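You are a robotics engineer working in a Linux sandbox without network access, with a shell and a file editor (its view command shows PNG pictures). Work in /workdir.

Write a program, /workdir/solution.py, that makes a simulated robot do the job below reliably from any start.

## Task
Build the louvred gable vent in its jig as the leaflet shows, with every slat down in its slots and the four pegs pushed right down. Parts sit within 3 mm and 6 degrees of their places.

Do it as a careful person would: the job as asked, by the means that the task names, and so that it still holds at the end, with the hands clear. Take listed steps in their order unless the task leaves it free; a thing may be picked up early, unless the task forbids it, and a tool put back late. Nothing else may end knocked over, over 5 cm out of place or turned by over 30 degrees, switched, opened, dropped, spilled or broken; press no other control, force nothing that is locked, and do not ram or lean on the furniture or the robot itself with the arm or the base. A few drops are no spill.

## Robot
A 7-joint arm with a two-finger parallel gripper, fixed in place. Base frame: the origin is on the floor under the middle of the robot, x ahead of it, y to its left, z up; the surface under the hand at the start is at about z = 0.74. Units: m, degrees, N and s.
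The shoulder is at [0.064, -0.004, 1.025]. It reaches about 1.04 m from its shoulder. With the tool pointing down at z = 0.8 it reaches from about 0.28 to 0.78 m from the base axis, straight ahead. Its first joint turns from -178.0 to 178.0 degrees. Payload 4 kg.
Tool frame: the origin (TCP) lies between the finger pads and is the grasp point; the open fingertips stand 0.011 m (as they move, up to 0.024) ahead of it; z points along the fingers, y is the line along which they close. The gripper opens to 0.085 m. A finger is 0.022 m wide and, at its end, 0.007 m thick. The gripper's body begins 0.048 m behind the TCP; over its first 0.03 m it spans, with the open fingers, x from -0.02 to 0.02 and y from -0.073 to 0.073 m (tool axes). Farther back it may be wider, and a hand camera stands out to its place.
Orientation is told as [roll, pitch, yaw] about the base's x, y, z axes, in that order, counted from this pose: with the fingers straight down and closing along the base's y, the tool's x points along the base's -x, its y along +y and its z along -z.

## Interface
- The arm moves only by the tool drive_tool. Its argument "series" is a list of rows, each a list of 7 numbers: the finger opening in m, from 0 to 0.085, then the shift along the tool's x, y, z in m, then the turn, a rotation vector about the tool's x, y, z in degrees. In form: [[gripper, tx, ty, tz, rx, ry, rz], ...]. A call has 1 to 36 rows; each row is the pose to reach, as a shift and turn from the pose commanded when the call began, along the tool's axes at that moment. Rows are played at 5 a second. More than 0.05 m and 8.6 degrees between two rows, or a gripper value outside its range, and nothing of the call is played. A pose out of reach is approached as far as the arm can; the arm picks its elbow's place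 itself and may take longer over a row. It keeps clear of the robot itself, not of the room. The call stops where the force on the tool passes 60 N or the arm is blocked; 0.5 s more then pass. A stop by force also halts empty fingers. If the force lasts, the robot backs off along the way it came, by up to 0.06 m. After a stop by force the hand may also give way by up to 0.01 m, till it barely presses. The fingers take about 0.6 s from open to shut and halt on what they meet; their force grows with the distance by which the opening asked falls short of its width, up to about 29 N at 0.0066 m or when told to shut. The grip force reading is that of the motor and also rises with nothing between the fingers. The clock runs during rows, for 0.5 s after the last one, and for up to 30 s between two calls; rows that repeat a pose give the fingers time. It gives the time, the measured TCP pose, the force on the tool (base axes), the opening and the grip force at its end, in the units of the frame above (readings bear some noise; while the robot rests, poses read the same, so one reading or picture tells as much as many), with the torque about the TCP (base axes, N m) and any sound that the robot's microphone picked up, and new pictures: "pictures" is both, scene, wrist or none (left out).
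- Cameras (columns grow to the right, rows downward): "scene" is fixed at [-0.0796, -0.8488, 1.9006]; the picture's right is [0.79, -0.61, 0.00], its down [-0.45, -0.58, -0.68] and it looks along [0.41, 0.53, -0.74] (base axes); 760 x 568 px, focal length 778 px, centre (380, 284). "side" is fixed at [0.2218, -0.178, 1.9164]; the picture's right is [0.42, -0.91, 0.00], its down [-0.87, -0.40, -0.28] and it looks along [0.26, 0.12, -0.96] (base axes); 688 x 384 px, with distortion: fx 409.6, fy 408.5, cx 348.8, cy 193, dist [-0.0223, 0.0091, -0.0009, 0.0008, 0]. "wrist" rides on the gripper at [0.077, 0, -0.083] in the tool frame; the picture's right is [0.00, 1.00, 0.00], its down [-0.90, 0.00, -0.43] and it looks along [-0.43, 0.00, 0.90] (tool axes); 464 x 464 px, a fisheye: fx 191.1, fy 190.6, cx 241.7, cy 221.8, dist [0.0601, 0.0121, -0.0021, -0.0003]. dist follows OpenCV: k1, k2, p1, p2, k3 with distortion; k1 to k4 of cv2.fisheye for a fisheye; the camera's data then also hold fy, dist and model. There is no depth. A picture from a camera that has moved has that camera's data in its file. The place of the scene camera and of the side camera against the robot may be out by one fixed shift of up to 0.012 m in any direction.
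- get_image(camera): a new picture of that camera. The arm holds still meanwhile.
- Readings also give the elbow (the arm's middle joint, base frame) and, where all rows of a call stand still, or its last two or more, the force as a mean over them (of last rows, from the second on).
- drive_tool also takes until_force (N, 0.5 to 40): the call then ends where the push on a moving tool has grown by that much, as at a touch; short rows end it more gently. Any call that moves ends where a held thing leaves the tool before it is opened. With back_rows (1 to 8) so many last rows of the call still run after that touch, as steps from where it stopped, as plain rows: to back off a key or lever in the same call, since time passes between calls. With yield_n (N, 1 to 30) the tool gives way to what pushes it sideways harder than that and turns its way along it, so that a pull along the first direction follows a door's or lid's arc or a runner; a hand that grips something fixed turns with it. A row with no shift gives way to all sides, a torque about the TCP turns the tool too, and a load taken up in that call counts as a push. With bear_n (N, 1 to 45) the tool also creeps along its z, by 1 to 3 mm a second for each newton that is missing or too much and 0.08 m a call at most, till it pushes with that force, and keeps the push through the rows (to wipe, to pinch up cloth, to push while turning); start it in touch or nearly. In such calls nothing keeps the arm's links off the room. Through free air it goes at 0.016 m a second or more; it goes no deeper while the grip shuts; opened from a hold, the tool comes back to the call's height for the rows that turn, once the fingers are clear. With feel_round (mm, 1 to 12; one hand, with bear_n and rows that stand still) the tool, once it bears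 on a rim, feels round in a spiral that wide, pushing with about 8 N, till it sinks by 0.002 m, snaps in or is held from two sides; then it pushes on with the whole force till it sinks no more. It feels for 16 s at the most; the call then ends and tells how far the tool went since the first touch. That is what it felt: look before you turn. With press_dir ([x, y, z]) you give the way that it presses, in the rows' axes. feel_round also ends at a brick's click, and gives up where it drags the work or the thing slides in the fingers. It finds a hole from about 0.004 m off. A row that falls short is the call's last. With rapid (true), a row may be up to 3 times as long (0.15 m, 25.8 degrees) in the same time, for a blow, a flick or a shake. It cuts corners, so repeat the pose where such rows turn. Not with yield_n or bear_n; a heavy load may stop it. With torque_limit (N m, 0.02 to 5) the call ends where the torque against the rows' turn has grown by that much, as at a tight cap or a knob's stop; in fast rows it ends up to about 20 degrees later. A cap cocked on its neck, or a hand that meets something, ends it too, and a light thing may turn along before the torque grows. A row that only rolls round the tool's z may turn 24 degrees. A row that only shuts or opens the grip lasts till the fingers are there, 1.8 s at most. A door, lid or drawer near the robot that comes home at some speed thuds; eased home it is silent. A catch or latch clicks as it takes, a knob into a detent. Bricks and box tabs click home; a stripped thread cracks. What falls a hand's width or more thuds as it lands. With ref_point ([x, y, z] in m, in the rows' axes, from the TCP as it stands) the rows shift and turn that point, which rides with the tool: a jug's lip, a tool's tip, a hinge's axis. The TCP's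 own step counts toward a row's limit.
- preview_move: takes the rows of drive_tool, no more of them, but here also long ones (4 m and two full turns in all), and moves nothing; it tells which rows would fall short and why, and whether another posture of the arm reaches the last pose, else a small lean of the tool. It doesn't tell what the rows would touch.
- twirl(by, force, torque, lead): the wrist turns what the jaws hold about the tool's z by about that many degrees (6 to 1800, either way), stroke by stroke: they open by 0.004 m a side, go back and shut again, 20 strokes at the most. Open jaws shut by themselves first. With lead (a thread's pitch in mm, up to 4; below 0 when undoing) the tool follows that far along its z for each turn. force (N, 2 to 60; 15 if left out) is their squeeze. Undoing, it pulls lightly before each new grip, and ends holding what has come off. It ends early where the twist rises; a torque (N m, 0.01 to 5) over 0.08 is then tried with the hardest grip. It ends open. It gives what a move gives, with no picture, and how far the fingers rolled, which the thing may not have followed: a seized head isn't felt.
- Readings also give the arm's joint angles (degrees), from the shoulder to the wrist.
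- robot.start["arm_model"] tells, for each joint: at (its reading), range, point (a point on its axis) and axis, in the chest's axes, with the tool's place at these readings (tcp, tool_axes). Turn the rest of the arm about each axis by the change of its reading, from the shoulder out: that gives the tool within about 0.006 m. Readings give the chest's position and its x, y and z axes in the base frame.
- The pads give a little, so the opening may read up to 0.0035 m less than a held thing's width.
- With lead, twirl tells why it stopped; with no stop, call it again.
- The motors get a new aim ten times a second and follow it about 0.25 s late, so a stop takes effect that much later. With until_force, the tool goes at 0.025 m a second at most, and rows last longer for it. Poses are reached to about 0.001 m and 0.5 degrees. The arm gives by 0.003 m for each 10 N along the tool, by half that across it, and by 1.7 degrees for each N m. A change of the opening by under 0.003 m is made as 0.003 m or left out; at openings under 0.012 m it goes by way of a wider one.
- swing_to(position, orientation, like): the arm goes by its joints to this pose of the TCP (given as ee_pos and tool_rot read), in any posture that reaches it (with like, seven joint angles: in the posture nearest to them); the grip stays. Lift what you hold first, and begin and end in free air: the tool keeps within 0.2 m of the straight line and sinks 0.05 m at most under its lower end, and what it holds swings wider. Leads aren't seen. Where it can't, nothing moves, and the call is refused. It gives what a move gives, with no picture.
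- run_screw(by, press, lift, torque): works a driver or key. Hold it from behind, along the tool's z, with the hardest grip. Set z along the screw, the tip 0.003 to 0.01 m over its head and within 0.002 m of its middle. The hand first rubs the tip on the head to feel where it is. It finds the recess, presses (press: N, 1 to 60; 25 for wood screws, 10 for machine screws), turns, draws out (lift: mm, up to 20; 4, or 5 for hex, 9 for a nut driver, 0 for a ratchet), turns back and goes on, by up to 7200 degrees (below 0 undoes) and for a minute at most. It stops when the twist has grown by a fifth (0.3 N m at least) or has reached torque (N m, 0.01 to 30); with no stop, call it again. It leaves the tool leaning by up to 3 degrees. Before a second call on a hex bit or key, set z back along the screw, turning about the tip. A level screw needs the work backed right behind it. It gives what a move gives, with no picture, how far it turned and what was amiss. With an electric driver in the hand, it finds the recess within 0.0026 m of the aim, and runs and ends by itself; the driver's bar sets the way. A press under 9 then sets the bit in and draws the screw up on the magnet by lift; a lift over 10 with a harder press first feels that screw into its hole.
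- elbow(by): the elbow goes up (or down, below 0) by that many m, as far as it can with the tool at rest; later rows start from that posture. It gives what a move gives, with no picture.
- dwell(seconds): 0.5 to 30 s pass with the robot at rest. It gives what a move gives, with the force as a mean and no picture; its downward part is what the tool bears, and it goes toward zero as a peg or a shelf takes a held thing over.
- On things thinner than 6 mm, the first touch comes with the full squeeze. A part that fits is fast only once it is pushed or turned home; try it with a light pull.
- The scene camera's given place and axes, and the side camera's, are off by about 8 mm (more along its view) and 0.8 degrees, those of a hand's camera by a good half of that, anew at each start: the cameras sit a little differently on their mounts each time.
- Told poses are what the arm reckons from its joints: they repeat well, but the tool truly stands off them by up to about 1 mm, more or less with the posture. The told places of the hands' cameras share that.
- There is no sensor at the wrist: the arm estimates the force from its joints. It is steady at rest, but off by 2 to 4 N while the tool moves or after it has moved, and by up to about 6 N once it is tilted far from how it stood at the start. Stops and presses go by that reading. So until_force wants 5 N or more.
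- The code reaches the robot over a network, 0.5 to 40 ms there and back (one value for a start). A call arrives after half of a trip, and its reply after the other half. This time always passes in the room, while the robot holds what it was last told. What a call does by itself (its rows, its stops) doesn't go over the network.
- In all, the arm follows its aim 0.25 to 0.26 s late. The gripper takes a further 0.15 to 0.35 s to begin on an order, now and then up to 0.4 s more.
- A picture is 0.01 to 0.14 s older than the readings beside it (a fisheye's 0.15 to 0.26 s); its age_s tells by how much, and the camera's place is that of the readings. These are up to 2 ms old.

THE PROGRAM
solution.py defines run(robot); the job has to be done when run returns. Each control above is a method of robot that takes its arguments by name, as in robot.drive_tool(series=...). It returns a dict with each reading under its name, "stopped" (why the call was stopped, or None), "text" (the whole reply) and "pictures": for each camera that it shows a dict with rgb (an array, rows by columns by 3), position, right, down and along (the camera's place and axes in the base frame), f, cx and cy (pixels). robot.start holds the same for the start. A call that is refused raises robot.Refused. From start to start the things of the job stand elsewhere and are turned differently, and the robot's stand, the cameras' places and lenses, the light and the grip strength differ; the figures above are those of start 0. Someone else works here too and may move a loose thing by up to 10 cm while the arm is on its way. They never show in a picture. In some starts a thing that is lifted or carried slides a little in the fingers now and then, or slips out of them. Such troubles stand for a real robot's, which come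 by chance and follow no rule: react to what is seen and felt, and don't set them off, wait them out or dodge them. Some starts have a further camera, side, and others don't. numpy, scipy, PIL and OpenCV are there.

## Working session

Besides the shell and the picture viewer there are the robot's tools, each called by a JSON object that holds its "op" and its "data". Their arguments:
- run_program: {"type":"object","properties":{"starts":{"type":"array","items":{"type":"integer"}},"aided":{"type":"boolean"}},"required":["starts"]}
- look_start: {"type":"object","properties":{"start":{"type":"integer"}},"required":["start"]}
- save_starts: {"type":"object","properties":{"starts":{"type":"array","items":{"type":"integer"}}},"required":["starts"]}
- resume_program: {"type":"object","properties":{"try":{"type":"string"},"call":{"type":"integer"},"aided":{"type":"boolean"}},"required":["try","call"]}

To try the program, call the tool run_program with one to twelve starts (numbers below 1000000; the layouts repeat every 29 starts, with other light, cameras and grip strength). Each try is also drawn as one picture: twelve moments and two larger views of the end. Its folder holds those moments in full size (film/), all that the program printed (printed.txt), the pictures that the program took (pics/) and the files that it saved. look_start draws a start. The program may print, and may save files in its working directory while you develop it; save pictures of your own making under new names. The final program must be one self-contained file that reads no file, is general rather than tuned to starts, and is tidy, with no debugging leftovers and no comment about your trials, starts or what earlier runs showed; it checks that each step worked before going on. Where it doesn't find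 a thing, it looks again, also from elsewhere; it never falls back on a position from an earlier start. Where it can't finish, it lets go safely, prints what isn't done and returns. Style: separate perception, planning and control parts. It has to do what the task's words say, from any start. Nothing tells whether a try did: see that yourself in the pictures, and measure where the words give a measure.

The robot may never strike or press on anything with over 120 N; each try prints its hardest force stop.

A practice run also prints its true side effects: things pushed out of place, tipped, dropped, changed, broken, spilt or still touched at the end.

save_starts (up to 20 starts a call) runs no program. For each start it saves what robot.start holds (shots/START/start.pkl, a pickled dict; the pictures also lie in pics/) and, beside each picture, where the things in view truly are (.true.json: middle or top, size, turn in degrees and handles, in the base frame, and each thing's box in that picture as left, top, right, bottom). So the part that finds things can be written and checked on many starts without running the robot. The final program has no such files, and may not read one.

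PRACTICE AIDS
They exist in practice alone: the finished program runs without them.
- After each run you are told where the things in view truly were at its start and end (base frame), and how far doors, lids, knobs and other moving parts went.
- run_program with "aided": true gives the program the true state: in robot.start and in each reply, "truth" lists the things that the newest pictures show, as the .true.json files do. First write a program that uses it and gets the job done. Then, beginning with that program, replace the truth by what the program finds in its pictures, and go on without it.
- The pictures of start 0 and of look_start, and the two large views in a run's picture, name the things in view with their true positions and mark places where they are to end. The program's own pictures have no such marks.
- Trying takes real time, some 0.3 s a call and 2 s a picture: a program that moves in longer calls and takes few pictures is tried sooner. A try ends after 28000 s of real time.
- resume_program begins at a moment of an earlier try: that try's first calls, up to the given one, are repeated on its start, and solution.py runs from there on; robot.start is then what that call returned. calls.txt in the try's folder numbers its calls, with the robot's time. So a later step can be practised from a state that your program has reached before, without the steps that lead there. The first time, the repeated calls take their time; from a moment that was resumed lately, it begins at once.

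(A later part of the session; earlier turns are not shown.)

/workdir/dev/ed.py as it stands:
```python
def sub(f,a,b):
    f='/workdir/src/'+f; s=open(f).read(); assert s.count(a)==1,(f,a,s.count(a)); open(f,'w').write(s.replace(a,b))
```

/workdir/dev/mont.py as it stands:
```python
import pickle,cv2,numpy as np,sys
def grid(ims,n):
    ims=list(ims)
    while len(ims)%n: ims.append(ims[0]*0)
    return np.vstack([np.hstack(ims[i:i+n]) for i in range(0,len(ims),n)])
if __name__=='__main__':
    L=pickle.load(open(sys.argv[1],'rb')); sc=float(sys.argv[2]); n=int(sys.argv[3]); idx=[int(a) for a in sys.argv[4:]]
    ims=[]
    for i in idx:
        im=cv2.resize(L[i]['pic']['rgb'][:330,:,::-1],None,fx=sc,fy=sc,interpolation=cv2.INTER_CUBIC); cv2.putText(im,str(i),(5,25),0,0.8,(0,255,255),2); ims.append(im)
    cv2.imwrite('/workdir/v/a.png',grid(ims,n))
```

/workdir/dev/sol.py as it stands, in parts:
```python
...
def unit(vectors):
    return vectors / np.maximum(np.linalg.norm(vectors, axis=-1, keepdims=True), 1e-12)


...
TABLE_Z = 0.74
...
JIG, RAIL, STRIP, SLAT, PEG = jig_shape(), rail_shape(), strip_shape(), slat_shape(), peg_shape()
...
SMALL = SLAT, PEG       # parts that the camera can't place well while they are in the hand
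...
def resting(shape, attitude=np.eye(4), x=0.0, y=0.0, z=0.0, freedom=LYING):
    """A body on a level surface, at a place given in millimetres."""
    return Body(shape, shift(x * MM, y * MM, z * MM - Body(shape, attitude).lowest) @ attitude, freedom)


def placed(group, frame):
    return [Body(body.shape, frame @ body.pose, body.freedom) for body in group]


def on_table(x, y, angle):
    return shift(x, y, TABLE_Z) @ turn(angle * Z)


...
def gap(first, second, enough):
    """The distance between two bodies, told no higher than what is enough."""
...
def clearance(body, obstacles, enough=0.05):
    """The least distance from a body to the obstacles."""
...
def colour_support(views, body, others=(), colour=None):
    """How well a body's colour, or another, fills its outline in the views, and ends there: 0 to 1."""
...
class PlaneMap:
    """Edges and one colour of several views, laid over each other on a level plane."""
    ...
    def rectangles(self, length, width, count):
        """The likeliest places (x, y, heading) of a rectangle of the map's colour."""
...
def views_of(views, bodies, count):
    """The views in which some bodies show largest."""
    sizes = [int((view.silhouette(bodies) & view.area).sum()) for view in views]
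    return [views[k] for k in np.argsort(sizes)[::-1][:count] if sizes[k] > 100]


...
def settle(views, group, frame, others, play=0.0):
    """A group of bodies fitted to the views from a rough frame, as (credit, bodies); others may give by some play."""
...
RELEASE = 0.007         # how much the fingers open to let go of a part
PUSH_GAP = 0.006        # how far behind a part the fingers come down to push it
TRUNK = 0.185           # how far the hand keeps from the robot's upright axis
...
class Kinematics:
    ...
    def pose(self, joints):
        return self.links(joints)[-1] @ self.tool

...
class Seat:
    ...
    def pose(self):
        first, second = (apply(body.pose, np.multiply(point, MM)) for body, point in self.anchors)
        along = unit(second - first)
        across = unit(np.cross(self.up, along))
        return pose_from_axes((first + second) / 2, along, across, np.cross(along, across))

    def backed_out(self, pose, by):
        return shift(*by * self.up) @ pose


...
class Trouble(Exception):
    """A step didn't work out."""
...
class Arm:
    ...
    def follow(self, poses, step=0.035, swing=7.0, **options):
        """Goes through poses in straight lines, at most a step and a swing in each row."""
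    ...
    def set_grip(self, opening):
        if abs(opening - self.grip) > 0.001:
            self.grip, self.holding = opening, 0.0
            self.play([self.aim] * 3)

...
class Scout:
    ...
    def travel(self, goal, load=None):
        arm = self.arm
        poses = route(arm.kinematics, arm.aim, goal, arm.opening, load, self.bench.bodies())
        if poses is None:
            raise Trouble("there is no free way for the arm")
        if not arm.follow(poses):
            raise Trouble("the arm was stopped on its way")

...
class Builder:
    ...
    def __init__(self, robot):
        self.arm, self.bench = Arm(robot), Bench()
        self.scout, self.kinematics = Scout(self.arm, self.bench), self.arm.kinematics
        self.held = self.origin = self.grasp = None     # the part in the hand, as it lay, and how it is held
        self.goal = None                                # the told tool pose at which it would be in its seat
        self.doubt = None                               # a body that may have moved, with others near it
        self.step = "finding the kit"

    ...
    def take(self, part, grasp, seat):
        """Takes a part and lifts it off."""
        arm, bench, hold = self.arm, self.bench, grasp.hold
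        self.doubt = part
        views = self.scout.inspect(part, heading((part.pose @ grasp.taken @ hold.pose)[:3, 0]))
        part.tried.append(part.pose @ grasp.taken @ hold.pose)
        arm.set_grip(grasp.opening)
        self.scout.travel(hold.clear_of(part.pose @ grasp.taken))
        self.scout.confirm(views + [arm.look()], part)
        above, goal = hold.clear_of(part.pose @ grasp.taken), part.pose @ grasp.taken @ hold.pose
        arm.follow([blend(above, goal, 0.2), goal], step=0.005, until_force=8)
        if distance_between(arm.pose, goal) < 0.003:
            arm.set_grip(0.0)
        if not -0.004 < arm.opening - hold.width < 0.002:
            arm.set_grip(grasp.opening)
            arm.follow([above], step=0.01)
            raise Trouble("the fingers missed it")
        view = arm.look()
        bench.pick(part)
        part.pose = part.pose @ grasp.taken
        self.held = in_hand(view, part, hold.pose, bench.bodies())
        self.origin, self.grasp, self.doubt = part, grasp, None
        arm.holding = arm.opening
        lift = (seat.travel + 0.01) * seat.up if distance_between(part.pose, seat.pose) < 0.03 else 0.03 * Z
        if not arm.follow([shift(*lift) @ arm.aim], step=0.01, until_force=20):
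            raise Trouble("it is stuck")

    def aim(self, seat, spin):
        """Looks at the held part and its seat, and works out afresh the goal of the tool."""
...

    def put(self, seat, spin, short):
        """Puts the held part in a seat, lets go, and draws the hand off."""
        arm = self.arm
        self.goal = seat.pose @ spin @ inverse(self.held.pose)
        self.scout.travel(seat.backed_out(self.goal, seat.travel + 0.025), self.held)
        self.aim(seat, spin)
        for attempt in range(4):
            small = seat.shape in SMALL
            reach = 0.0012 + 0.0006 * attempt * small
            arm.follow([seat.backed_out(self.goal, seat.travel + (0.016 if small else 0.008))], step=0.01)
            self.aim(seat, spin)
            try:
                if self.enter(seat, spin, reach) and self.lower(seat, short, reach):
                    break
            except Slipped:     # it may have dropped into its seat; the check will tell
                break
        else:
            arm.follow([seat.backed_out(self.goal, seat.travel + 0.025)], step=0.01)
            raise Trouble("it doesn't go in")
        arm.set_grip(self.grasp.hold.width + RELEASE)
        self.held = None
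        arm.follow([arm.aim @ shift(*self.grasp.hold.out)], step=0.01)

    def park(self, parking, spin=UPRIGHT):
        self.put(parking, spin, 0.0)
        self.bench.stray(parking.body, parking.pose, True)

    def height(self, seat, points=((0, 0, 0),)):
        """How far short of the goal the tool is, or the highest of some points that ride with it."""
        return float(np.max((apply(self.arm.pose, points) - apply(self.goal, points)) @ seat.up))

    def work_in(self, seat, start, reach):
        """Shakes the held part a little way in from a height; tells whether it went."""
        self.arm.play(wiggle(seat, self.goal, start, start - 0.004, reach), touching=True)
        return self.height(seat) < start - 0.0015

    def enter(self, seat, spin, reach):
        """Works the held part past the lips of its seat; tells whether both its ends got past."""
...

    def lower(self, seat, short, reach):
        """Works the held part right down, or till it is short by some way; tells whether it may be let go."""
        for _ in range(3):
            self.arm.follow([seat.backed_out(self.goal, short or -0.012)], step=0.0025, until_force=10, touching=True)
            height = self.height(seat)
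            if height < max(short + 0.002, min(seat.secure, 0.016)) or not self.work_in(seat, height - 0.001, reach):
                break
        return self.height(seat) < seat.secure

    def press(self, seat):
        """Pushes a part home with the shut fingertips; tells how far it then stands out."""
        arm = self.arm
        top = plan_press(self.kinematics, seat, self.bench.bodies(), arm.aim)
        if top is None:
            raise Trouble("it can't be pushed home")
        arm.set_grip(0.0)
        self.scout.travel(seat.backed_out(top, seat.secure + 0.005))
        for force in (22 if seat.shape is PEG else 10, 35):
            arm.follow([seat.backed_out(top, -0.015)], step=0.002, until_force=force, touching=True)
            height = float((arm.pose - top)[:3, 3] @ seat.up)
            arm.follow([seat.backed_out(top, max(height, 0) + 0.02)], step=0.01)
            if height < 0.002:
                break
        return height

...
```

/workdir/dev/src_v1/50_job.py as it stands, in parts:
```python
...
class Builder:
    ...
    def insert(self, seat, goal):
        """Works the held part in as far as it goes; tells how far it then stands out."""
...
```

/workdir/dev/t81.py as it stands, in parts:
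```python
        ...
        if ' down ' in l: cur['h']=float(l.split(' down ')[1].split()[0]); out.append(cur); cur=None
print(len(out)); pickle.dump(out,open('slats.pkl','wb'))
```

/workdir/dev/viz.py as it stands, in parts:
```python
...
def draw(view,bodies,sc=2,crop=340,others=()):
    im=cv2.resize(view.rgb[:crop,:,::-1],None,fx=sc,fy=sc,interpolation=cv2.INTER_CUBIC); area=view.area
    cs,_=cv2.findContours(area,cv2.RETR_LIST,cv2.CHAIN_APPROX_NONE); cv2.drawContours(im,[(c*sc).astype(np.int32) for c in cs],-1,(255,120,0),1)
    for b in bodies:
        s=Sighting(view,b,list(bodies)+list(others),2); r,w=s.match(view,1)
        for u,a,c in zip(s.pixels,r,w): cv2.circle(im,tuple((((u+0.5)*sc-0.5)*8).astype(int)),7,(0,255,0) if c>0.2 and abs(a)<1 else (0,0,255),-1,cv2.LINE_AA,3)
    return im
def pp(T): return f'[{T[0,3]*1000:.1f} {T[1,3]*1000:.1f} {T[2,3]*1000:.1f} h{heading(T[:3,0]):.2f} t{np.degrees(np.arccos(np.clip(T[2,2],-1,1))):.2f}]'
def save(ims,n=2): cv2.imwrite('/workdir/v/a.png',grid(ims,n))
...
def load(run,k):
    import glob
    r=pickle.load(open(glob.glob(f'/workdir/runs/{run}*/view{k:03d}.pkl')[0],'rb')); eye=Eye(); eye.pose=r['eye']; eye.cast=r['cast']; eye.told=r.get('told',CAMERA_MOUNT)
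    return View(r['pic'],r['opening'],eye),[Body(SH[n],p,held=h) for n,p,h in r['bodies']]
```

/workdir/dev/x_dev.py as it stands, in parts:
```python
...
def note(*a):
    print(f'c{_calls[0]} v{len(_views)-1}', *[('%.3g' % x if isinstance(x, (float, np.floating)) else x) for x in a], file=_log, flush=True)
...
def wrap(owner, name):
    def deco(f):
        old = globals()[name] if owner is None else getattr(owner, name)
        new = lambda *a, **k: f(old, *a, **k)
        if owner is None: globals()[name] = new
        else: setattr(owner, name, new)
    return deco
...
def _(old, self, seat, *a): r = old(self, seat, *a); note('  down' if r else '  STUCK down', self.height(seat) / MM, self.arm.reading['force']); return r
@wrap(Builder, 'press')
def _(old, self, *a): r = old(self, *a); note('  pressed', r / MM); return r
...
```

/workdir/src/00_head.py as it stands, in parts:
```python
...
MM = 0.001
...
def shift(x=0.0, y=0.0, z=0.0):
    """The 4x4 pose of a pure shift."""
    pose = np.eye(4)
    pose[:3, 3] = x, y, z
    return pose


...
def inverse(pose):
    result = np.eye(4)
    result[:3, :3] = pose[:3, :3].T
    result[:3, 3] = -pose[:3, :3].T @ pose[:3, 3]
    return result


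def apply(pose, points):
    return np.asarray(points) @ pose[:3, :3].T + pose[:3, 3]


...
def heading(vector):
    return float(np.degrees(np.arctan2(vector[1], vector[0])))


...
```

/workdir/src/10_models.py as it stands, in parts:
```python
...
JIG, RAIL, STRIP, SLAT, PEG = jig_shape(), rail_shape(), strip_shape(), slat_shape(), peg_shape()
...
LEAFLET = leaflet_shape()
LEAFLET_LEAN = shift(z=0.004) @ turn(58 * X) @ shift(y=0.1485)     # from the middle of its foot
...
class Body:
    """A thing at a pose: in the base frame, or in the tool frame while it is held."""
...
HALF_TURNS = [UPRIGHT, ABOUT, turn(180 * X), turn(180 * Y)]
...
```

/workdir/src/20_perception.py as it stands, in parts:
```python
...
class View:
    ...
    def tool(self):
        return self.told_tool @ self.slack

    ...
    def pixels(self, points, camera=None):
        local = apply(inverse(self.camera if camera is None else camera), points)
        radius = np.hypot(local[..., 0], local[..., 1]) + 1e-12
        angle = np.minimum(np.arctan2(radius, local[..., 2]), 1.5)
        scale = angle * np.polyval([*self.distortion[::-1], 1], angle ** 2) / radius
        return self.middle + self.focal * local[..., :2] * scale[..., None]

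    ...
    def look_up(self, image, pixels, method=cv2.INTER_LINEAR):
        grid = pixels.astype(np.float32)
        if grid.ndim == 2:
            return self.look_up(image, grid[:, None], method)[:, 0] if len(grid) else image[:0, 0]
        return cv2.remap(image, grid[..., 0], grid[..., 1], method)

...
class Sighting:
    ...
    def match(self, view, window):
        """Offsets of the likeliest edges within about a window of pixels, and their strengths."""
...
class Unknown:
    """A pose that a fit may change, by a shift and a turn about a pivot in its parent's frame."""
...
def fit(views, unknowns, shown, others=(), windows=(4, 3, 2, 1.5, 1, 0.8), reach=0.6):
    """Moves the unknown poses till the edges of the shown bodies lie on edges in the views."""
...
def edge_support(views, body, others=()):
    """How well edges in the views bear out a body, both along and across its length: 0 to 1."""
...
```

View /workdir/v/a.png

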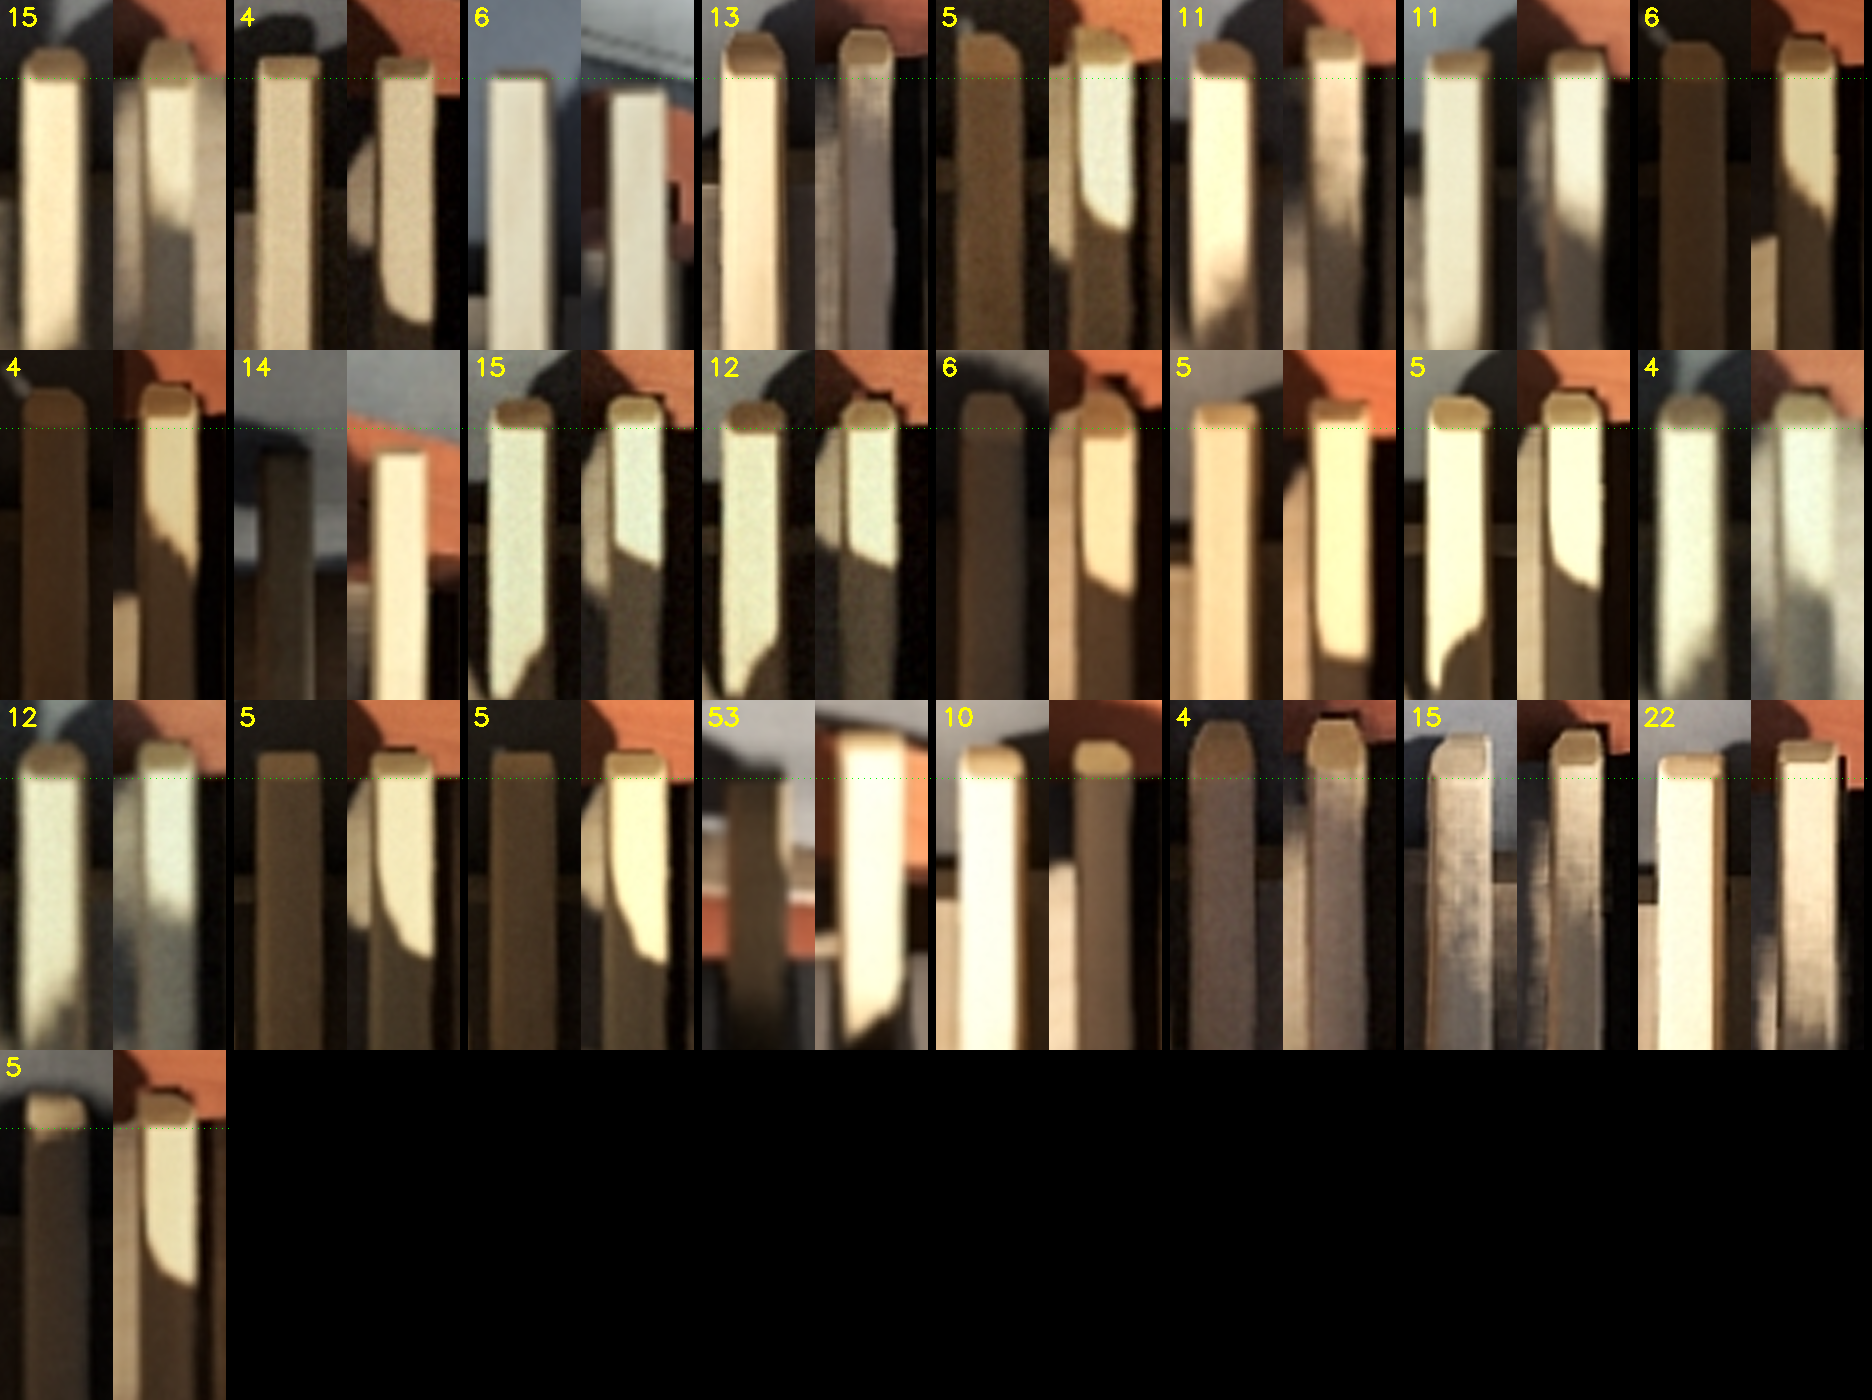

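```bash
cd /workdir/dev; cat > t83.py <<'E'
from viz import *
import sys
D=pickle.load(open('slats.pkl','rb'))
SL=(0.003, 0.0002, 0.005, 0.3, 0.1, 0.15)
def locate(view,held):
    def attempt(drop,along):
        up=np.sign(held.pose[2,2])
        body=Body(SLAT,held.pose@shift(along*np.sign(held.pose[0,0]),0,drop*up),held=True)
        fit([view],[Unknown(body,SL)],[body],(),(2,1.5,1))
        return edge_support([view],body)-2*drop-10*abs(along),body.pose
    found=[attempt(d,a) for d in (0,0.006,0.012) for a in (0,-0.001,0.001,-0.002,0.002)]
    s,p=max(found,key=lambda r:r[0]); e=(inverse(held.pose)@p)[:3,3]*1000
    return s,e[0]*np.sign(held.pose[0,0]),e[2]*np.sign(held.pose[2,2])
R=[]
for d in D:
    if 'pick' not in d or len(d['aims'])<2: continue
    v,B=load(d['run'],d['aims'][0]); H=[b for b in B if b.held][0]
    r=[locate(load(d['run'],k)[0],H) for k in (d['pick'],*d['aims'][:2])]
    R.append((d,np.array(r)))
pickle.dump(R,open('slatfit.pkl','wb'))
A=np.array([r for d,r in R if d['h']-d['short']*1000<1.5])
print(len(A),'along pct',np.percentile(A[:,:,1],[0,1,5,50,95,99,100],axis=0).T,'drop',np.percentile(A[:,:,2],[0,1,5,50,95,99,100],axis=0).T)
for d,r in R:
    if d['h']-d['short']*1000>3.5: print(d['run'],d['hold'][:6],d['h'],r[:,1].round(1),r[:,2].round(0))
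E
time OMP_NUM_THREADS=1 python3 t83.py
```

```text
337 along pct [[-6.02 -3.52 -2.47  0.25  2.52  3.59  4.42]
 [-3.37 -2.18 -0.77  0.34  2.65  3.72  5.62]
 [-2.94 -2.49 -0.91  0.34  2.61  3.92  5.24]] drop [[-9.92 -7.51 -6.3  -2.3  11.73 14.67 17.15]
 [-7.55 -6.57 -5.07 -1.85 11.43 13.43 14.5 ]
 [-7.45 -5.85 -4.78 -1.43 11.2  12.87 14.46]]
013_start121 [0.0 0 15.4 [ 0.8  0.2 -2. ] [6. 9. 7.]
013_start130 [-2.1  4.41 [-0.2 -0.2 -0.1] [-4.  2.  2.]
013_start135 [-8.1  5.82 [-0.7  1.6  2.9] [ 4. 18. 17.]
014_start203 [0.0 0 13.4 [2.  0.4 0.3] [-4. 14. 14.]
014_start205 [0.0 0 5.35 [0.7 1.4 3.2] [-5.  1.  4.]
014_start206 [0.0 0 11.4 [-0.5  1.6  1. ] [ 2.  9. 10.]
014_start207 [0.0 0 10.8 [0.3 0.3 0.1] [-4.  7.  6.]
014_start209 [0.0 0 5.63 [0.1 1.6 1.7] [-6.  7.  6.]
014_start209 [0.0 0 4.29 [0.6 0.7 1.1] [-6.  5.  3.]
018_start109 [-8.1  13.9 [-1.5  2.3  3.1] [ 8. 23. 27.]
019_start105 [0.0 0 15.2 [ 1.   0.3 -0.1] [ 4. 11. 10.]
019_start105 [0.0 0 11.9 [-0.7 -0.9  0.2] [-3.  8. 12.]
020_start304 [0.0 0 5.72 [-0.6 -1.6 -1.7] [-6.  1.  2.]
020_start304 [-2.1  5.35 [0.1 0.7 0.9] [14.  1.  2.]
020_start307 [0.0 0 5.1 [-0.   0.3  0.3] [-4.  2.  1.]
020_start308 [0.0 0 4.36 [ 1.1 -0.3  0.2] [ 9.  0. -1.]
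020_start308 [0.0 0 12.0 [1.4 0.6 0.6] [10.  7.  9.]
020_start311 [0.0 0 5.26 [0.2 0.2 0.3] [-5. -4. -4.]
020_start311 [0.0 0 4.51 [0.2 0.2 0.1] [-6. -4. -3.]
023_start100 [26.4  53.4 [0.6 1.8 1.9] [5. 1. 0.]
023_start100 [-2.1  10.5 [-0.3 -0.1  0. ] [7. 8. 8.]
023_start102 [0.0 0 4.42 [2.3 0.9 1. ] [-5.  1.  2.]
029_start7002 [0.0 0 15.0 [ 2.1  0.2 -1.2] [-5. 10. 13.]
029_start7002 [-2.1  21.9 [0.1 1.5 2.1] [-6. 14. 14.]
029_start7003 [0.0 0 5.02 [ 0.3 -0.3  1.2] [-4.  2.  3.]
real	1m18.007s
user	1m14.426s
sys	0m2.439s
```

```bash
cd /workdir/dev; cat > t84.py <<'E'
from viz import *
import sys
D=pickle.load(open('slats.pkl','rb'))
def locate(view,held):
    pose=held.pose@max(HALF_TURNS,key=lambda t:(held.pose@t)[0,0]-(held.pose@t)[2,2])
    def contrast(points,normal):
        a,b=(view.look_up(view.logs,view.pixels(apply(view.tool@pose,(points+s*0.35*normal)*MM)).reshape(-1,points.shape[-2],2)) for s in (-1,1))
        step=np.linalg.norm(a-b,axis=-1).reshape(points.shape[:-1])
        return np.mean(step/(step+0.3),axis=-1)
    drops=np.arange(-6,20.1,1.0); lats=np.arange(-0.8,0.81,0.2); alongs=np.arange(-4,4.01,0.2)
    side=np.array([(x,y,27) for x in range(40,68,2) for y in (-4,4)],float)
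    S=contrast(side[None,None]-drops[:,None,None,None]*Z+lats[None,:,None,None]*Y,Y).max(axis=1)
    E=0
    eye=apply(inverse(pose),view.eye.pose[:3,3])/MM
    for x,z in ((69,28),(72,25) if eye[0]<72 else (72,-25)):
        line=np.array([(x,y,z) for y in range(-2,3)],float)
        E=E+contrast(line[None,None]-drops[:,None,None,None]*Z+alongs[None,:,None,None]*X,X)
    i=np.argmax(S); j=np.argmax(E[6]-0.015*alongs**2); k=np.argmax(E[i]-0.015*alongs**2)
    return alongs[j],alongs[k],drops[i]
R=[]
for d in D:
    if 'pick' not in d or len(d['aims'])<2: continue
    v,B=load(d['run'],d['aims'][0]); H=[b for b in B if b.held][0]
    r=[locate(load(d['run'],k)[0],H) for k in (d['pick'],*d['aims'][:2])]
    R.append((d,np.array(r)))
pickle.dump(R,open('slatfit.pkl','wb'))
A=np.array([r for d,r in R if d['h']-d['short']*1000<1.5])
for c,n in enumerate(('along0','along','drop')): print(n,np.percentile(A[:,:,c],[0,1,5,50,95,99,100],axis=0).T)
for d,r in R:
    if d['h']-d['short']*1000>3.5: print(d['run'],d['hold'][:6],d['h'],r[:,0].round(1),r[:,1].round(1),r[:,2].round(0))
E
time OMP_NUM_THREADS=1 python3 t84.py
```

```text
along0 [[-2.2  -1.2  -0.6   0.    0.4   1.2   2.2 ]
 [-1.2  -1.   -0.6   0.2   0.8   2.42  4.  ]
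 [-1.2  -1.   -0.6   0.    0.8   1.33  2.6 ]]
along [[-1.8  -1.2  -0.8   0.2   1.4   2.93  4.  ]
 [-3.   -1.2  -0.64  0.4   2.2   3.33  4.  ]
 [-2.   -1.2  -0.6   0.2   2.    3.66  4.  ]]
drop [[-6.   -6.   -6.   -4.    7.   14.28 20.  ]
 [-6.   -6.   -6.   -1.   12.   14.   20.  ]
 [-6.   -6.   -6.   -1.   11.2  13.64 20.  ]]
013_start121 [0.0 0 15.4 [-0.4 -1.2  1. ] [-0.4 -2.  -2.2] [-1. 10. 11.]
013_start130 [-2.1  4.41 [-0.2  0.2 -0.2] [-0.2 -0.2  0. ] [-4.  9.  9.]
013_start135 [-8.1  5.82 [-0.6 -1.4 -1.2] [-1.   1.4  0.8] [-1. 10.  6.]
014_start203 [0.0 0 13.4 [0.2 1.4 1. ] [-0.2  0.8  0.4] [ 5. 10. 12.]
014_start205 [0.0 0 5.35 [0.4 1.6 1.6] [0.8 1.  2. ] [-6. 11. -5.]
014_start206 [0.0 0 11.4 [0.2 2.4 2.4] [0.2 2.  2.2] [-3.  9.  5.]
014_start207 [0.0 0 10.8 [0.2 0.4 1. ] [ 0.4 -0.2 -0.4] [-4. 13. 12.]
014_start209 [0.0 0 5.63 [-0.4  0.2  0.2] [0.2 0.2 0.2] [-5.  2.  2.]
014_start209 [0.0 0 4.29 [0.2 1.4 1.6] [0.4 1.2 1.6] [-4.  2.  3.]
018_start109 [-8.1  13.9 [-2.2 -3.2 -3. ] [1.  1.6 1. ] [12. 19. 17.]
019_start105 [0.0 0 15.2 [-0.2  1.2  0.4] [ 0.  -0.2 -0.2] [-3. 20. 20.]
019_start105 [0.0 0 11.9 [-0.8 -0.4 -0.4] [-0.8 -0.4 -0.4] [1. 3. 3.]
020_start304 [0.0 0 5.72 [ 4.  -1.  -1.2] [-1.4 -2.2 -2.4] [-6. 11. 11.]
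020_start304 [-2.1  5.35 [0.  0.6 0.8] [0.  0.8 0.8] [-2.  8. 10.]
020_start307 [0.0 0 5.1 [-0.2  0.4  0.2] [0.  0.2 0.2] [-5.  2.  2.]
020_start308 [0.0 0 4.36 [0.  0.2 0.2] [ 0.2  0.  -0.4] [-6.  3. 20.]
020_start308 [0.0 0 12.0 [0.  0.6 1.2] [ 0.4  0.2 -0.2] [-6. 16. 16.]
020_start311 [0.0 0 5.26 [0.  0.8 0.2] [0.2 0.8 0.2] [-6. -4. -5.]
020_start311 [0.0 0 4.51 [0. 0. 0.] [0.2 0.  0.6] [-6. -5. -5.]
023_start100 [26.4  53.4 [0.6 3.  3. ] [2.4 2.6 2.6] [20. -2. -2.]
023_start100 [-2.1  10.5 [0.2 0.6 0.6] [0.2 0.4 0.4] [-2.  9.  8.]
023_start102 [0.0 0 4.42 [0.  1.  1.4] [0.6 0.2 0.2] [-6.  6.  6.]
029_start7002 [0.0 0 15.0 [0.  1.2 2. ] [0.4 0.  2.2] [-4. 16. -6.]
029_start7002 [-2.1  21.9 [0.  1.8 1.8] [0. 2. 2.] [-5. 11. 11.]
029_start7003 [0.0 0 5.02 [-1.4  0.   0.4] [-0.8 -0.6 -1.2] [-6. 12. 12.]
real	0m11.488s
user	0m10.924s
sys	0m0.440s
```

```bash
cd /workdir/dev; cat > t85.py <<'E'
import glob,re,collections
C=collections.Counter(); H=collections.defaultdict(list)
for f in sorted(glob.glob('/workdir/runs/*/notes.txt')):
    run=f.split('/')[-2]
    if int(run[:3])<13: continue
    cur=None
    for l in open(f):
        m=re.match(r'c\d+ v(\d+) (slat|rail|front jamb|peg|cover strip) .*hold (\[.*\]) (\S+) (\S+)$',l)
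        if m: cur=m.group(2); short=float(m.group(5))
        if not cur or not l.startswith('c'): continue
        c=int(l.split()[0][1:])
        if ' aim ' in l: last=c
        if 'PARK' in l: cur=None; continue
        if 'CAUGHT' in l: C[cur,'caught']+=1
        if ' down ' in l:
            h=float(l.split(' down ')[1].split()[0]); C[cur,c-last]+=1
            if cur in('slat','peg') and (c-last>3 or h>short*1000+16): print(run,cur,short,c-last,h)
print(sorted(C.items(),key=str))
E
python3 t85.py; sed -n 140,215p ../src/35_plans.py; grep -n "def wiggle" -A14 ../src/35_plans.py; cat x_res.py mkres.py
```

```text
019_start101 peg 0.01 4 50.5
019_start101 peg 0.01 4 50.4
019_start101 peg 0.01 4 50.0
019_start101 peg 0.01 5 13.9
023_start100 slat 0.0 4 53.4
023_start100 slat 0.0 4 53.6
023_start100 slat 0.0 4 53.8
023_start100 slat 0.0 6 51.1
029_start7002 slat 0.0 4 21.9
[(('cover strip', 1), 108), (('front jamb', 'caught'), 2), (('front jamb', 1), 32), (('front jamb', 2), 4), (('front jamb', 3), 32), (('front jamb', 5), 2), (('peg', 3), 212), (('peg', 4), 3), (('peg', 5), 1), (('rail', 'caught'), 42), (('rail', 1), 48), (('rail', 2), 3), (('rail', 3), 5), (('rail', 4), 3), (('rail', 5), 61), (('rail', 6), 5), (('rail', 7), 2), (('rail', 8), 1), (('slat', 3), 376), (('slat', 4), 4), (('slat', 6), 1)]


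def plan_seating(kinematics, seat, hold, obstacles):
    """How best to seat a part by a hold, as (cost, (spin of the part, how far short it is let go))."""
    def cost(spin, short):
        pose = seat.backed_out(goal @ spin @ hold.pose, short)
        return pose_cost(kinematics, pose, hold.width + RELEASE, obstacles,
                         (seat.travel + 0.025 - short) * seat.up, pose[:3, :3] @ hold.out)

    goal, shorts = seat.pose, (0, 0.01, 0.02, 0.03, 0.042) if seat.secure > 0.042 else (0,)
    return cheapest([(short * 50, (spin, short)) for spin in SYMMETRIES[seat.shape] for short in shorts], cost)


def plan_grasp(kinematics, part, seat, obstacles, choices=None, limit=np.inf):
    """The best grasp that serves both to take a part and to seat it; or None."""
    best = None
    for hold in holds(part.shape) if choices is None else choices:
        if hold.cost >= limit:
            break
        take, taken = plan_taking(kinematics, part, hold, obstacles)
        if hold.cost + take < limit:
            put, seated = plan_seating(kinematics, seat, hold, obstacles)
            if hold.cost + take + put < limit and route(
                    kinematics, raised(part.pose @ taken[0] @ hold.pose, 0.03),
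                    seat.backed_out(seat.pose @ seated[0] @ hold.pose, seat.travel + 0.025),
                    hold.width, Body(part.shape, inverse(hold.pose)), obstacles):
                best = Grasp(hold.cost + take + put, hold, *taken, *seated)
                limit = best.cost
    return best


def usable_holds(plan, kinematics, target, obstacles):
    """The holds for which there is a plan to take a part, or to seat one."""
    return [hold for hold in holds(target.shape) if plan(kinematics, target, hold, obstacles)[0] < np.inf]


def plan_direct(kinematics, bench, parts, seat):
    """The best move that brings one of some parts into a seat; or None."""
    moves = [Move(part, plan_grasp(kinematics, part, seat, bench.bodies(part)), seat) for part in parts]
    return min((move for move in moves if move.grasp), key=lambda move: move.grasp.cost, default=None)


def plan_righting(kinematics, bench, part, seat):
    """A move that takes a leaning slat by its top edge, so that the shutting fingers stand it up; or None."""
    if part.shape is not SLAT or abs(part.pose[2, 0]) > 0.05 or not 0.72 < abs(part.pose[2, 2]) < 0.97:
        return None
    upright, = placed([resting(SLAT, z=(part.lowest - TABLE_Z) / MM)], part.footing)
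    obstacles, spins = bench.bodies(part), SYMMETRIES[SLAT][:2]
    choices = [hold for hold in holds(SLAT) if hold.width < 0.01 and all(
        clearance(hand_at(upright.pose @ spin @ hold.pose, opening), obstacles) > 0.001
        for spin in spins for opening in (0.025, 0.055))]
    grasp = plan_grasp(kinematics, upright, seat, obstacles, choices)
    righted = inverse(part.pose) @ upright.pose
    return grasp and Move(part, grasp._replace(opening=0.055, taken=righted @ grasp.taken), seat)


def parking_places(bench, part, attitudes):
    """Bodies that rest as a part might be parked, upright or in some attitudes, on spots that others have left."""
    upright = [] if part.shape is PEG else [resting(part.shape)]
    turned = [resting(part.shape, turn(bearing * Z) @ attitude, x=along)
              for along in (0, -80, 80) for bearing in range(0, 360, 45) for attitude in attitudes]
    places = [place for bodies, spots in ((upright, bench.vacated), (turned, bench.vacated[:3]))
              for spot in spots for place in placed(bodies, spot.footing)]
    return [place for place in places if clearance(place, bench.bodies(part)) > 0.015]


def plan_parking(kinematics, bench, part, wanted, seat):
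    """A move that parks a part, so that then the wanted one, which may be the same, can go to a seat; or None."""
    rest, best, limit = bench.bodies(part, wanted), None, np.inf
    for_taking = usable_holds(plan_taking, kinematics, part, bench.bodies(part))
    for_seating = for_taking and usable_holds(plan_seating, kinematics, seat, rest)
    for place in parking_places(bench, part, [ON_END] if part.shape is PEG else [ON_END, inverse(ON_END)]):
        first = plan_grasp(kinematics, part, Parking(place), bench.bodies(part), for_taking, limit)
        after = (place, seat, rest) if part is wanted else (wanted, seat, rest + [place])
        second = first and plan_grasp(kinematics, *after, for_seating, limit - first.cost)
        if second and route(kinematics, first.hold.clear_of(place.pose @ first.seated),
322:def wiggle(seat, goal, start, end, reach):
323-    """Tool poses that work a part inwards from one depth to another, shaking it to all sides."""
324-    frame, poses = seat.pose, []
325-    spin = 0 if seat.shape is PEG else 0.7 * np.degrees(reach / seat.shape.high[0])
326-    for row, share in enumerate(np.linspace(0, 1, 34)):
327-        size = min(1, 3 * share, 8 * (1 - share))
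328-        x, y, angle = size * np.sin(row * np.array([0.55, 0.95, 0.7]))
329-        offset = frame @ shift(reach * x, reach * y) @ turn(spin * angle * Z) @ inverse(frame)
330-        poses.append(seat.backed_out(offset @ goal, start + share * (end - start)))
331-    return poses
332-
333-

_old_run = run
def run(robot):
    robot.start['arm_model'] = pickle.load(open('/workdir/shots/18/start.pkl', 'rb'))['arm_model']
    _old_run(robot)
def _resume(self):
    SH = {s.name: s for s in (JIG, RAIL, STRIP, SLAT, PEG, BACK_JAMB, FRONT_JAMB, PEG_BLOCK, SLAT_RACK, LEAFLET)}
    r = pickle.load(open('/workdir/runs/020_start308/view113.pkl', 'rb')); first = pickle.load(open('/workdir/runs/020_start308/view015.pkl', 'rb'))
    B = [Body(SH[n], p) for n, p, h in r['bodies'] if not h]; b = self.bench; self.arm.eye.pose, self.arm.eye.cast = r['eye'], r['cast']
    b.missing, b.jig, b.fixtures, done, b.loose = [], B[0], B[:2], B[2:2 + 14 + 1], B[2 + 14 + 1:]
    F = [Body(SH[n], p) for n, p, h in first['bodies']]
    for x in b.loose:
        h = {SLAT: SLAT_RACK, PEG: PEG_BLOCK}.get(x.shape)
        if min(distance_between(x.pose, f.pose) + angle_between(x.pose, f.pose) * MM for f in F if f.shape is x.shape) > 0.01: x.astray, x.lost_at = True, x.pose
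        elif h: x.holder, x.freedom = b.parts(h)[0], IN_RACK if x.shape is SLAT else IN_HOLE
    b.vacated = [f for sh in (FRONT_JAMB, RAIL, STRIP) for f in F if f.shape is sh and all(distance_between(f.pose, x.pose) > 0.01 for x in b.loose)]
    b.seated = done[:1]
    for k, seat in enumerate(seats(b)):
        if k < 14: b.seated.append(done[k + 1]); continue
        self.step = seat.label; self.install(seat)
Builder.build = _resume
# python3 mkres.py RUN VIEW NSEATED : writes x_res.py, which goes on from a recorded bench
import sys,pickle
run,k,n=sys.argv[1],int(sys.argv[2]),int(sys.argv[3]); start=int(run.split('start')[1])
open('x_res.py','w').write(f'''
_old_run = run
def run(robot):
    robot.start['arm_model'] = pickle.load(open('/workdir/shots/{start%29}/start.pkl', 'rb'))['arm_model']
    _old_run(robot)
def _resume(self):
    SH = {{s.name: s for s in (JIG, RAIL, STRIP, SLAT, PEG, BACK_JAMB, FRONT_JAMB, PEG_BLOCK, SLAT_RACK, LEAFLET)}}
    r = pickle.load(open('/workdir/runs/{run}/view{k:03d}.pkl', 'rb')); first = pickle.load(open('/workdir/runs/{run}/view015.pkl', 'rb'))
    B = [Body(SH[n], p) for n, p, h in r['bodies'] if not h]; b = self.bench; self.arm.eye.pose, self.arm.eye.cast = r['eye'], r['cast']
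    b.missing, b.jig, b.fixtures, done, b.loose = [], B[0], B[:2], B[2:2 + {n} + 1], B[2 + {n} + 1:]
    F = [Body(SH[n], p) for n, p, h in first['bodies']]
    for x in b.loose:
        h = {{SLAT: SLAT_RACK, PEG: PEG_BLOCK}}.get(x.shape)
        if min(distance_between(x.pose, f.pose) + angle_between(x.pose, f.pose) * MM for f in F if f.shape is x.shape) > 0.01: x.astray, x.lost_at = True, x.pose
        elif h: x.holder, x.freedom = b.parts(h)[0], IN_RACK if x.shape is SLAT else IN_HOLE
    b.vacated = [f for sh in (FRONT_JAMB, RAIL, STRIP) for f in F if f.shape is sh and all(distance_between(f.pose, x.pose) > 0.01 for x in b.loose)]
    b.seated = done[:1]
    for k, seat in enumerate(seats(b)):
        if k < {n}: b.seated.append(done[k + 1]); continue
        self.step = seat.label; self.install(seat)
Builder.build = _resume
''')
```

```bash
cd /workdir/dev; cat > e.py <<'E'
from ed import sub
s=open('/workdir/src/50_job.py').read()
a=s[s.index('    def put(self'):s.index('    def park(self')]
sub('50_job.py',a,'''    def put(self, seat, spin, short):
        """Puts the held part in a seat, lets go, and draws the hand off."""
        arm = self.arm
        self.goal = seat.pose @ spin @ inverse(self.held.pose)
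        load = Body(self.held.shape, shift(*-self.sag * unit(self.grasp.hold.out)) @ self.held.pose)
        self.scout.travel(seat.backed_out(self.goal, seat.travel + 0.025 + self.sag), load)
        self.aim(seat, spin)
        if not self.insert(seat, spin, short):
            self.sag = 0.025 * (seat.shape is SLAT)
            arm.follow([seat.backed_out(self.goal, seat.travel + 0.025 + self.sag)], step=0.01)
            raise Trouble("it doesn't go in")
        arm.set_grip(self.grasp.hold.width + RELEASE)
        self.held = None
        arm.follow([arm.aim @ shift(*self.grasp.hold.out)], step=0.01)

''')
sub('50_job.py','''    def height(self, seat''','''    def insert(self, seat, spin, short):
        """Works the held part into a seat, in a few attempts; tells whether it may be let go."""
        small = seat.shape in SMALL
        for attempt in range(4):
            reach = 0.0012 + 0.0006 * attempt * small
            self.arm.follow([seat.backed_out(self.goal, seat.travel + (0.016 if small else 0.008))], step=0.01)
            self.aim(seat, spin)
            try:
                if not self.enter(seat, spin, reach):
                    continue
                if seat.shape is SLAT:      # one that stops well short hangs by one end, swivelled in the fingers
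                    return self.sink(seat, short) < max(short + 0.004, SLIDE)
                if self.lower(seat, short, reach):
                    return True
            except Slipped:     # it may have dropped into its seat; the check will tell
                return True
        return False

    def height(self, seat''')
a=s[s.index('    def lower(self'):s.index('    def press(self')]
sub('50_job.py',a,'''    def sink(self, seat, short):
        """Moves the held part in till it stops, or is short by some way; tells how far short it is."""
        self.arm.follow([seat.backed_out(self.goal, short or -0.012)], step=0.0025, until_force=10, touching=True)
        return self.height(seat)

    def lower(self, seat, short, reach):
        """Sinks the held part, shaking it wherever it sticks; tells whether it may be let go."""
        for _ in range(3):
            height = self.sink(seat, short)
            if height < max(short + 0.002, min(seat.secure, SLIDE)) or not self.work_in(seat, height - 0.001, reach):
                break
        return self.height(seat) < seat.secure

''')
sub('50_job.py','''        self.doubt = None                               # a body''','''        self.sag = 0.0                                  # how much lower than thought it may hang, unseen
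        self.doubt = None                               # a body''')
sub('50_job.py','self.origin, self.grasp, self.doubt = part, grasp, None','self.origin, self.grasp, self.sag, self.doubt = part, grasp, 0.0, None')
sub('30_planning.py','''PUSH_GAP =''','''SLIDE = 0.017           # how far a part can slide down in the fingers and still be held
PUSH_GAP =''')
E
python3 e.py
python3 - <<'E'
s=open('/workdir/dev/x_dev.py').read()
s=s.replace("@wrap(Builder, 'press')","@wrap(Builder, 'sink')\ndef _(old, self, seat, *a):\n    r = old(self, seat, *a)\n    if seat.shape is SLAT: note('  down', r / MM, self.arm.reading['force'])\n    return r\n@wrap(Builder, 'press')")
open('/workdir/dev/x_dev.py','w').write(s)
E
python3 build.py x_dev; awk 'length>120' sol.py; grep -c CAUGHT ../runs/029*/notes.txt | cut -d/ -f3- | paste -s
cat > t86.py <<'E'
from viz import *
run='029_start7001'
v22,B=load(run,22); views=[load(run,k)[0] for k in range(22)]
for v in views: v.eye=v22.eye
true=placed([resting(RAIL)],on_table(0.699,0.1785,37))
near=views_of(views,true,3)
s,b=settle(near,[resting(RAIL)],on_table(0.699,0.1785,37),B); print(s,pp(b[0].pose),edge_support(near,b[0],B),colour_support(near,b[0],B),clearance(b[0],B),[(x.shape.name,round(gap(b[0],x,0.05),3)) for x in B if gap(b[0],x,0.05)<0.05])
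plan=PlaneMap(views,'wood',TABLE_Z+0.05,B[0].centre,0.8,0.004)
for i,r in enumerate(plan.rectangles(0.2012,0.024,200)):
    if np.hypot(r[0]-0.699,r[1]-0.179)<0.06: print(i,np.round(r,3),clearance(placed([resting(RAIL)],on_table(*r))[0],B,0.01))
save([draw(v,b+B[:2],1.3,336) for v in near],3)
E
OMP_NUM_THREADS=1 python3 t86.py
```

```text
029_start16/notes.txt:0	029_start505/notes.txt:0	029_start7001/notes.txt:0	029_start7002/notes.txt:0	029_start7003/notes.txt:0	029_start7004/notes.txt:0	029_start7005/notes.txt:1	029_start7006/notes.txt:1	029_start7012/notes.txt:0	029_start7020/notes.txt:1	029_start812346/notes.txt:0	029_start812347/notes.txt:1
0.0 [699.2 179.0 765.0 h36.66 t0.00] 0.9675556341404545 0.7015517126340196 -0.028281443879299956 [('jig', 0.03), ('leaflet', -0.028), ('rail', 0.028)]
1 [ 0.7   0.18 36.  ] -0.026746497239987566
26 [ 0.73  0.2  36.  ] -0.03184718357145022
27 [ 0.66  0.18 40.5 ] -0.03893001641048424
31 [ 0.73  0.16 63.  ] -0.03739619102753594
```

View /workdir/v/a.png

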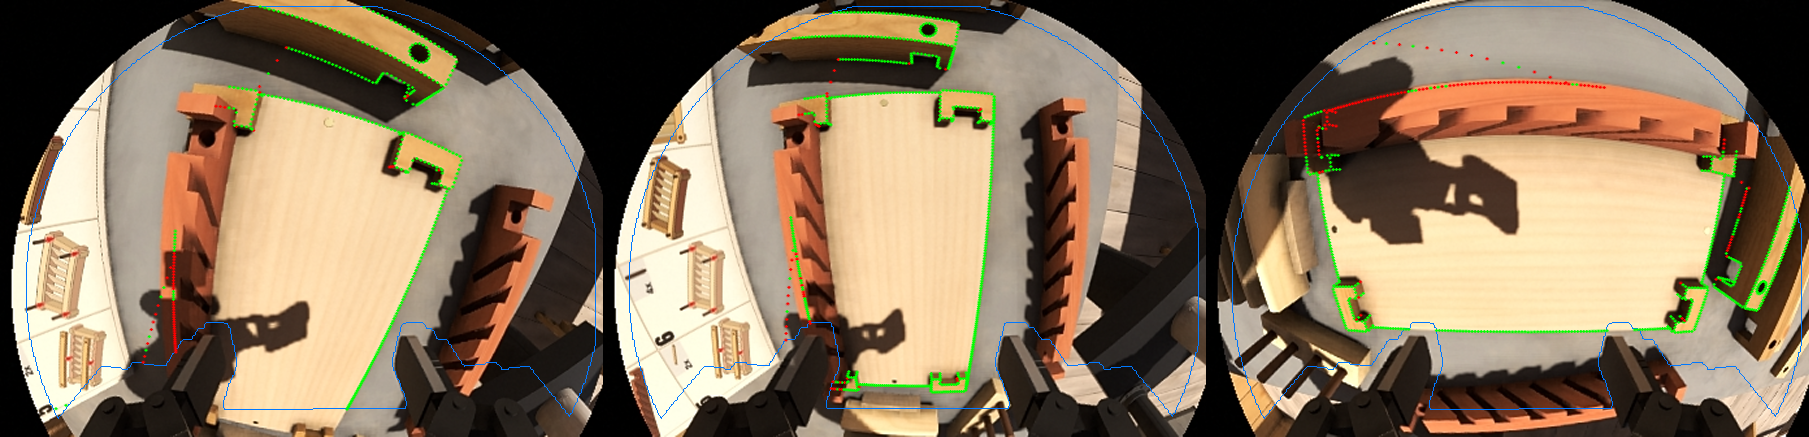

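```bash
cd /workdir/dev; cat > t87.py <<'E'
from viz import *
import glob,re,collections
L=collections.defaultdict(list); seen=set(); out=[]
for f in sorted(glob.glob('/workdir/runs/*/notes.txt'))[::-1]:
    run=f.split('/')[-2]; m=re.match(r'c\d+ v(\d+) jig True',open(f).readline())
    if not m or 'start' not in run: continue
    st=int(run.split('start')[1]); n=int(m.group(1))
    if st in seen: continue
    try: v,B=load(run,n+1)
    except Exception as e: continue
    if len(B)<2 or B[1].shape is not LEAFLET: continue
    seen.add(st); T=inverse(B[0].pose)@B[1].pose@inverse(LEAFLET_LEAN); out.append((run,n,T))
    L[st%29].append('%d:(%.0f %.0f %.0f)'%(st,T[0,3]*1000,T[1,3]*1000,heading(T[:3,0])))
for k in sorted(L): print(k,*L[k])
pickle.dump(out,open('leaf.pkl','wb'))
E
OMP_NUM_THREADS=1 python3 t87.py; grep -n "LEAFLET" ../src/*.py | cut -c1-150
```

```text
0 203:(64 204 -0)
1 204:(-20 172 10) 146:(-8 180 16)
2 7020:(-8 196 8) 205:(-8 196 8)
3 206:(100 132 0)
4 207:(-128 156 -6) 120:(-116 148 -4)
5 208:(-8 196 -12) 121:(4 204 -8)
6 238:(4 132 -4) 209:(4 132 -4) 122:(4 132 -4)
7 210:(16 172 -2) 123:(16 172 -2)
8 240:(-68 196 -10) 211:(-68 196 -10) 124:(-68 196 -10)
9 212:(-56 188 4) 125:(-56 188 6)
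10 126:(-68 188 -6)
11 301:(100 188 6)
12 7001:(40 108 -18) 505:(64 196 6) 302:(52 188 -0)
13 7002:(64 196 -10) 100:(52 188 -16) 303:(64 196 -10) 129:(64 196 -10)
14 7003:(-116 172 4) 304:(-116 172 4) 101:(-116 172 4) 130:(-116 172 4)
15 7004:(4 172 2) 102:(4 172 2) 305:(4 172 2)
16 7005:(40 196 10) 16:(40 196 10) 306:(40 196 12) 103:(40 196 10)
17 7006:(-80 156 -4) 104:(-80 164 -4) 307:(-80 164 -4)
18 308:(64 132 -6) 105:(64 132 -6)
19 309:(-68 132 0) 251:(-68 132 -0) 135:(-68 132 -0)
20 107:(-8 188 4) 310:(-8 188 4)
21 311:(88 164 4) 108:(100 172 6)
22 312:(64 164 -4) 109:(64 164 -4)
23 7012:(-92 148 10) 110:(-92 148 10)
26 258:(4 156 10) 142:(-56 108 -18)
27 812346:(-56 156 -2) 201:(-56 164 0)
28 812347:(76 148 8) 202:(76 140 8)
../src/10_models.py:249:LEAFLET = leaflet_shape()
../src/10_models.py:250:LEAFLET_LEAN = shift(z=0.004) @ turn(58 * X) @ shift(y=0.1485)     # from the middle of its foot
../src/20_perception.py:375:        drawings = view.silhouette([body for body in known if body.shape is LEAFLET])
../src/25_finding.py:56:        pieces = [piece for body in bodies if body.shape is not LEAFLET
../src/25_finding.py:242:    rows = LEAFLET.samples[(LEAFLET.samples[:, 2] > 0) & (LEAFLET.samples[:, 5] == 0)][::3]
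../src/25_finding.py:245:    poses = np.array([[jig.pose @ shift(x, y) @ turn(angle * Z) @ LEAFLET_LEAN for x, y in grid]
../src/25_finding.py:260:    return Body(LEAFLET, poses[np.unravel_index(scores.argmax(), scores.shape)])
```

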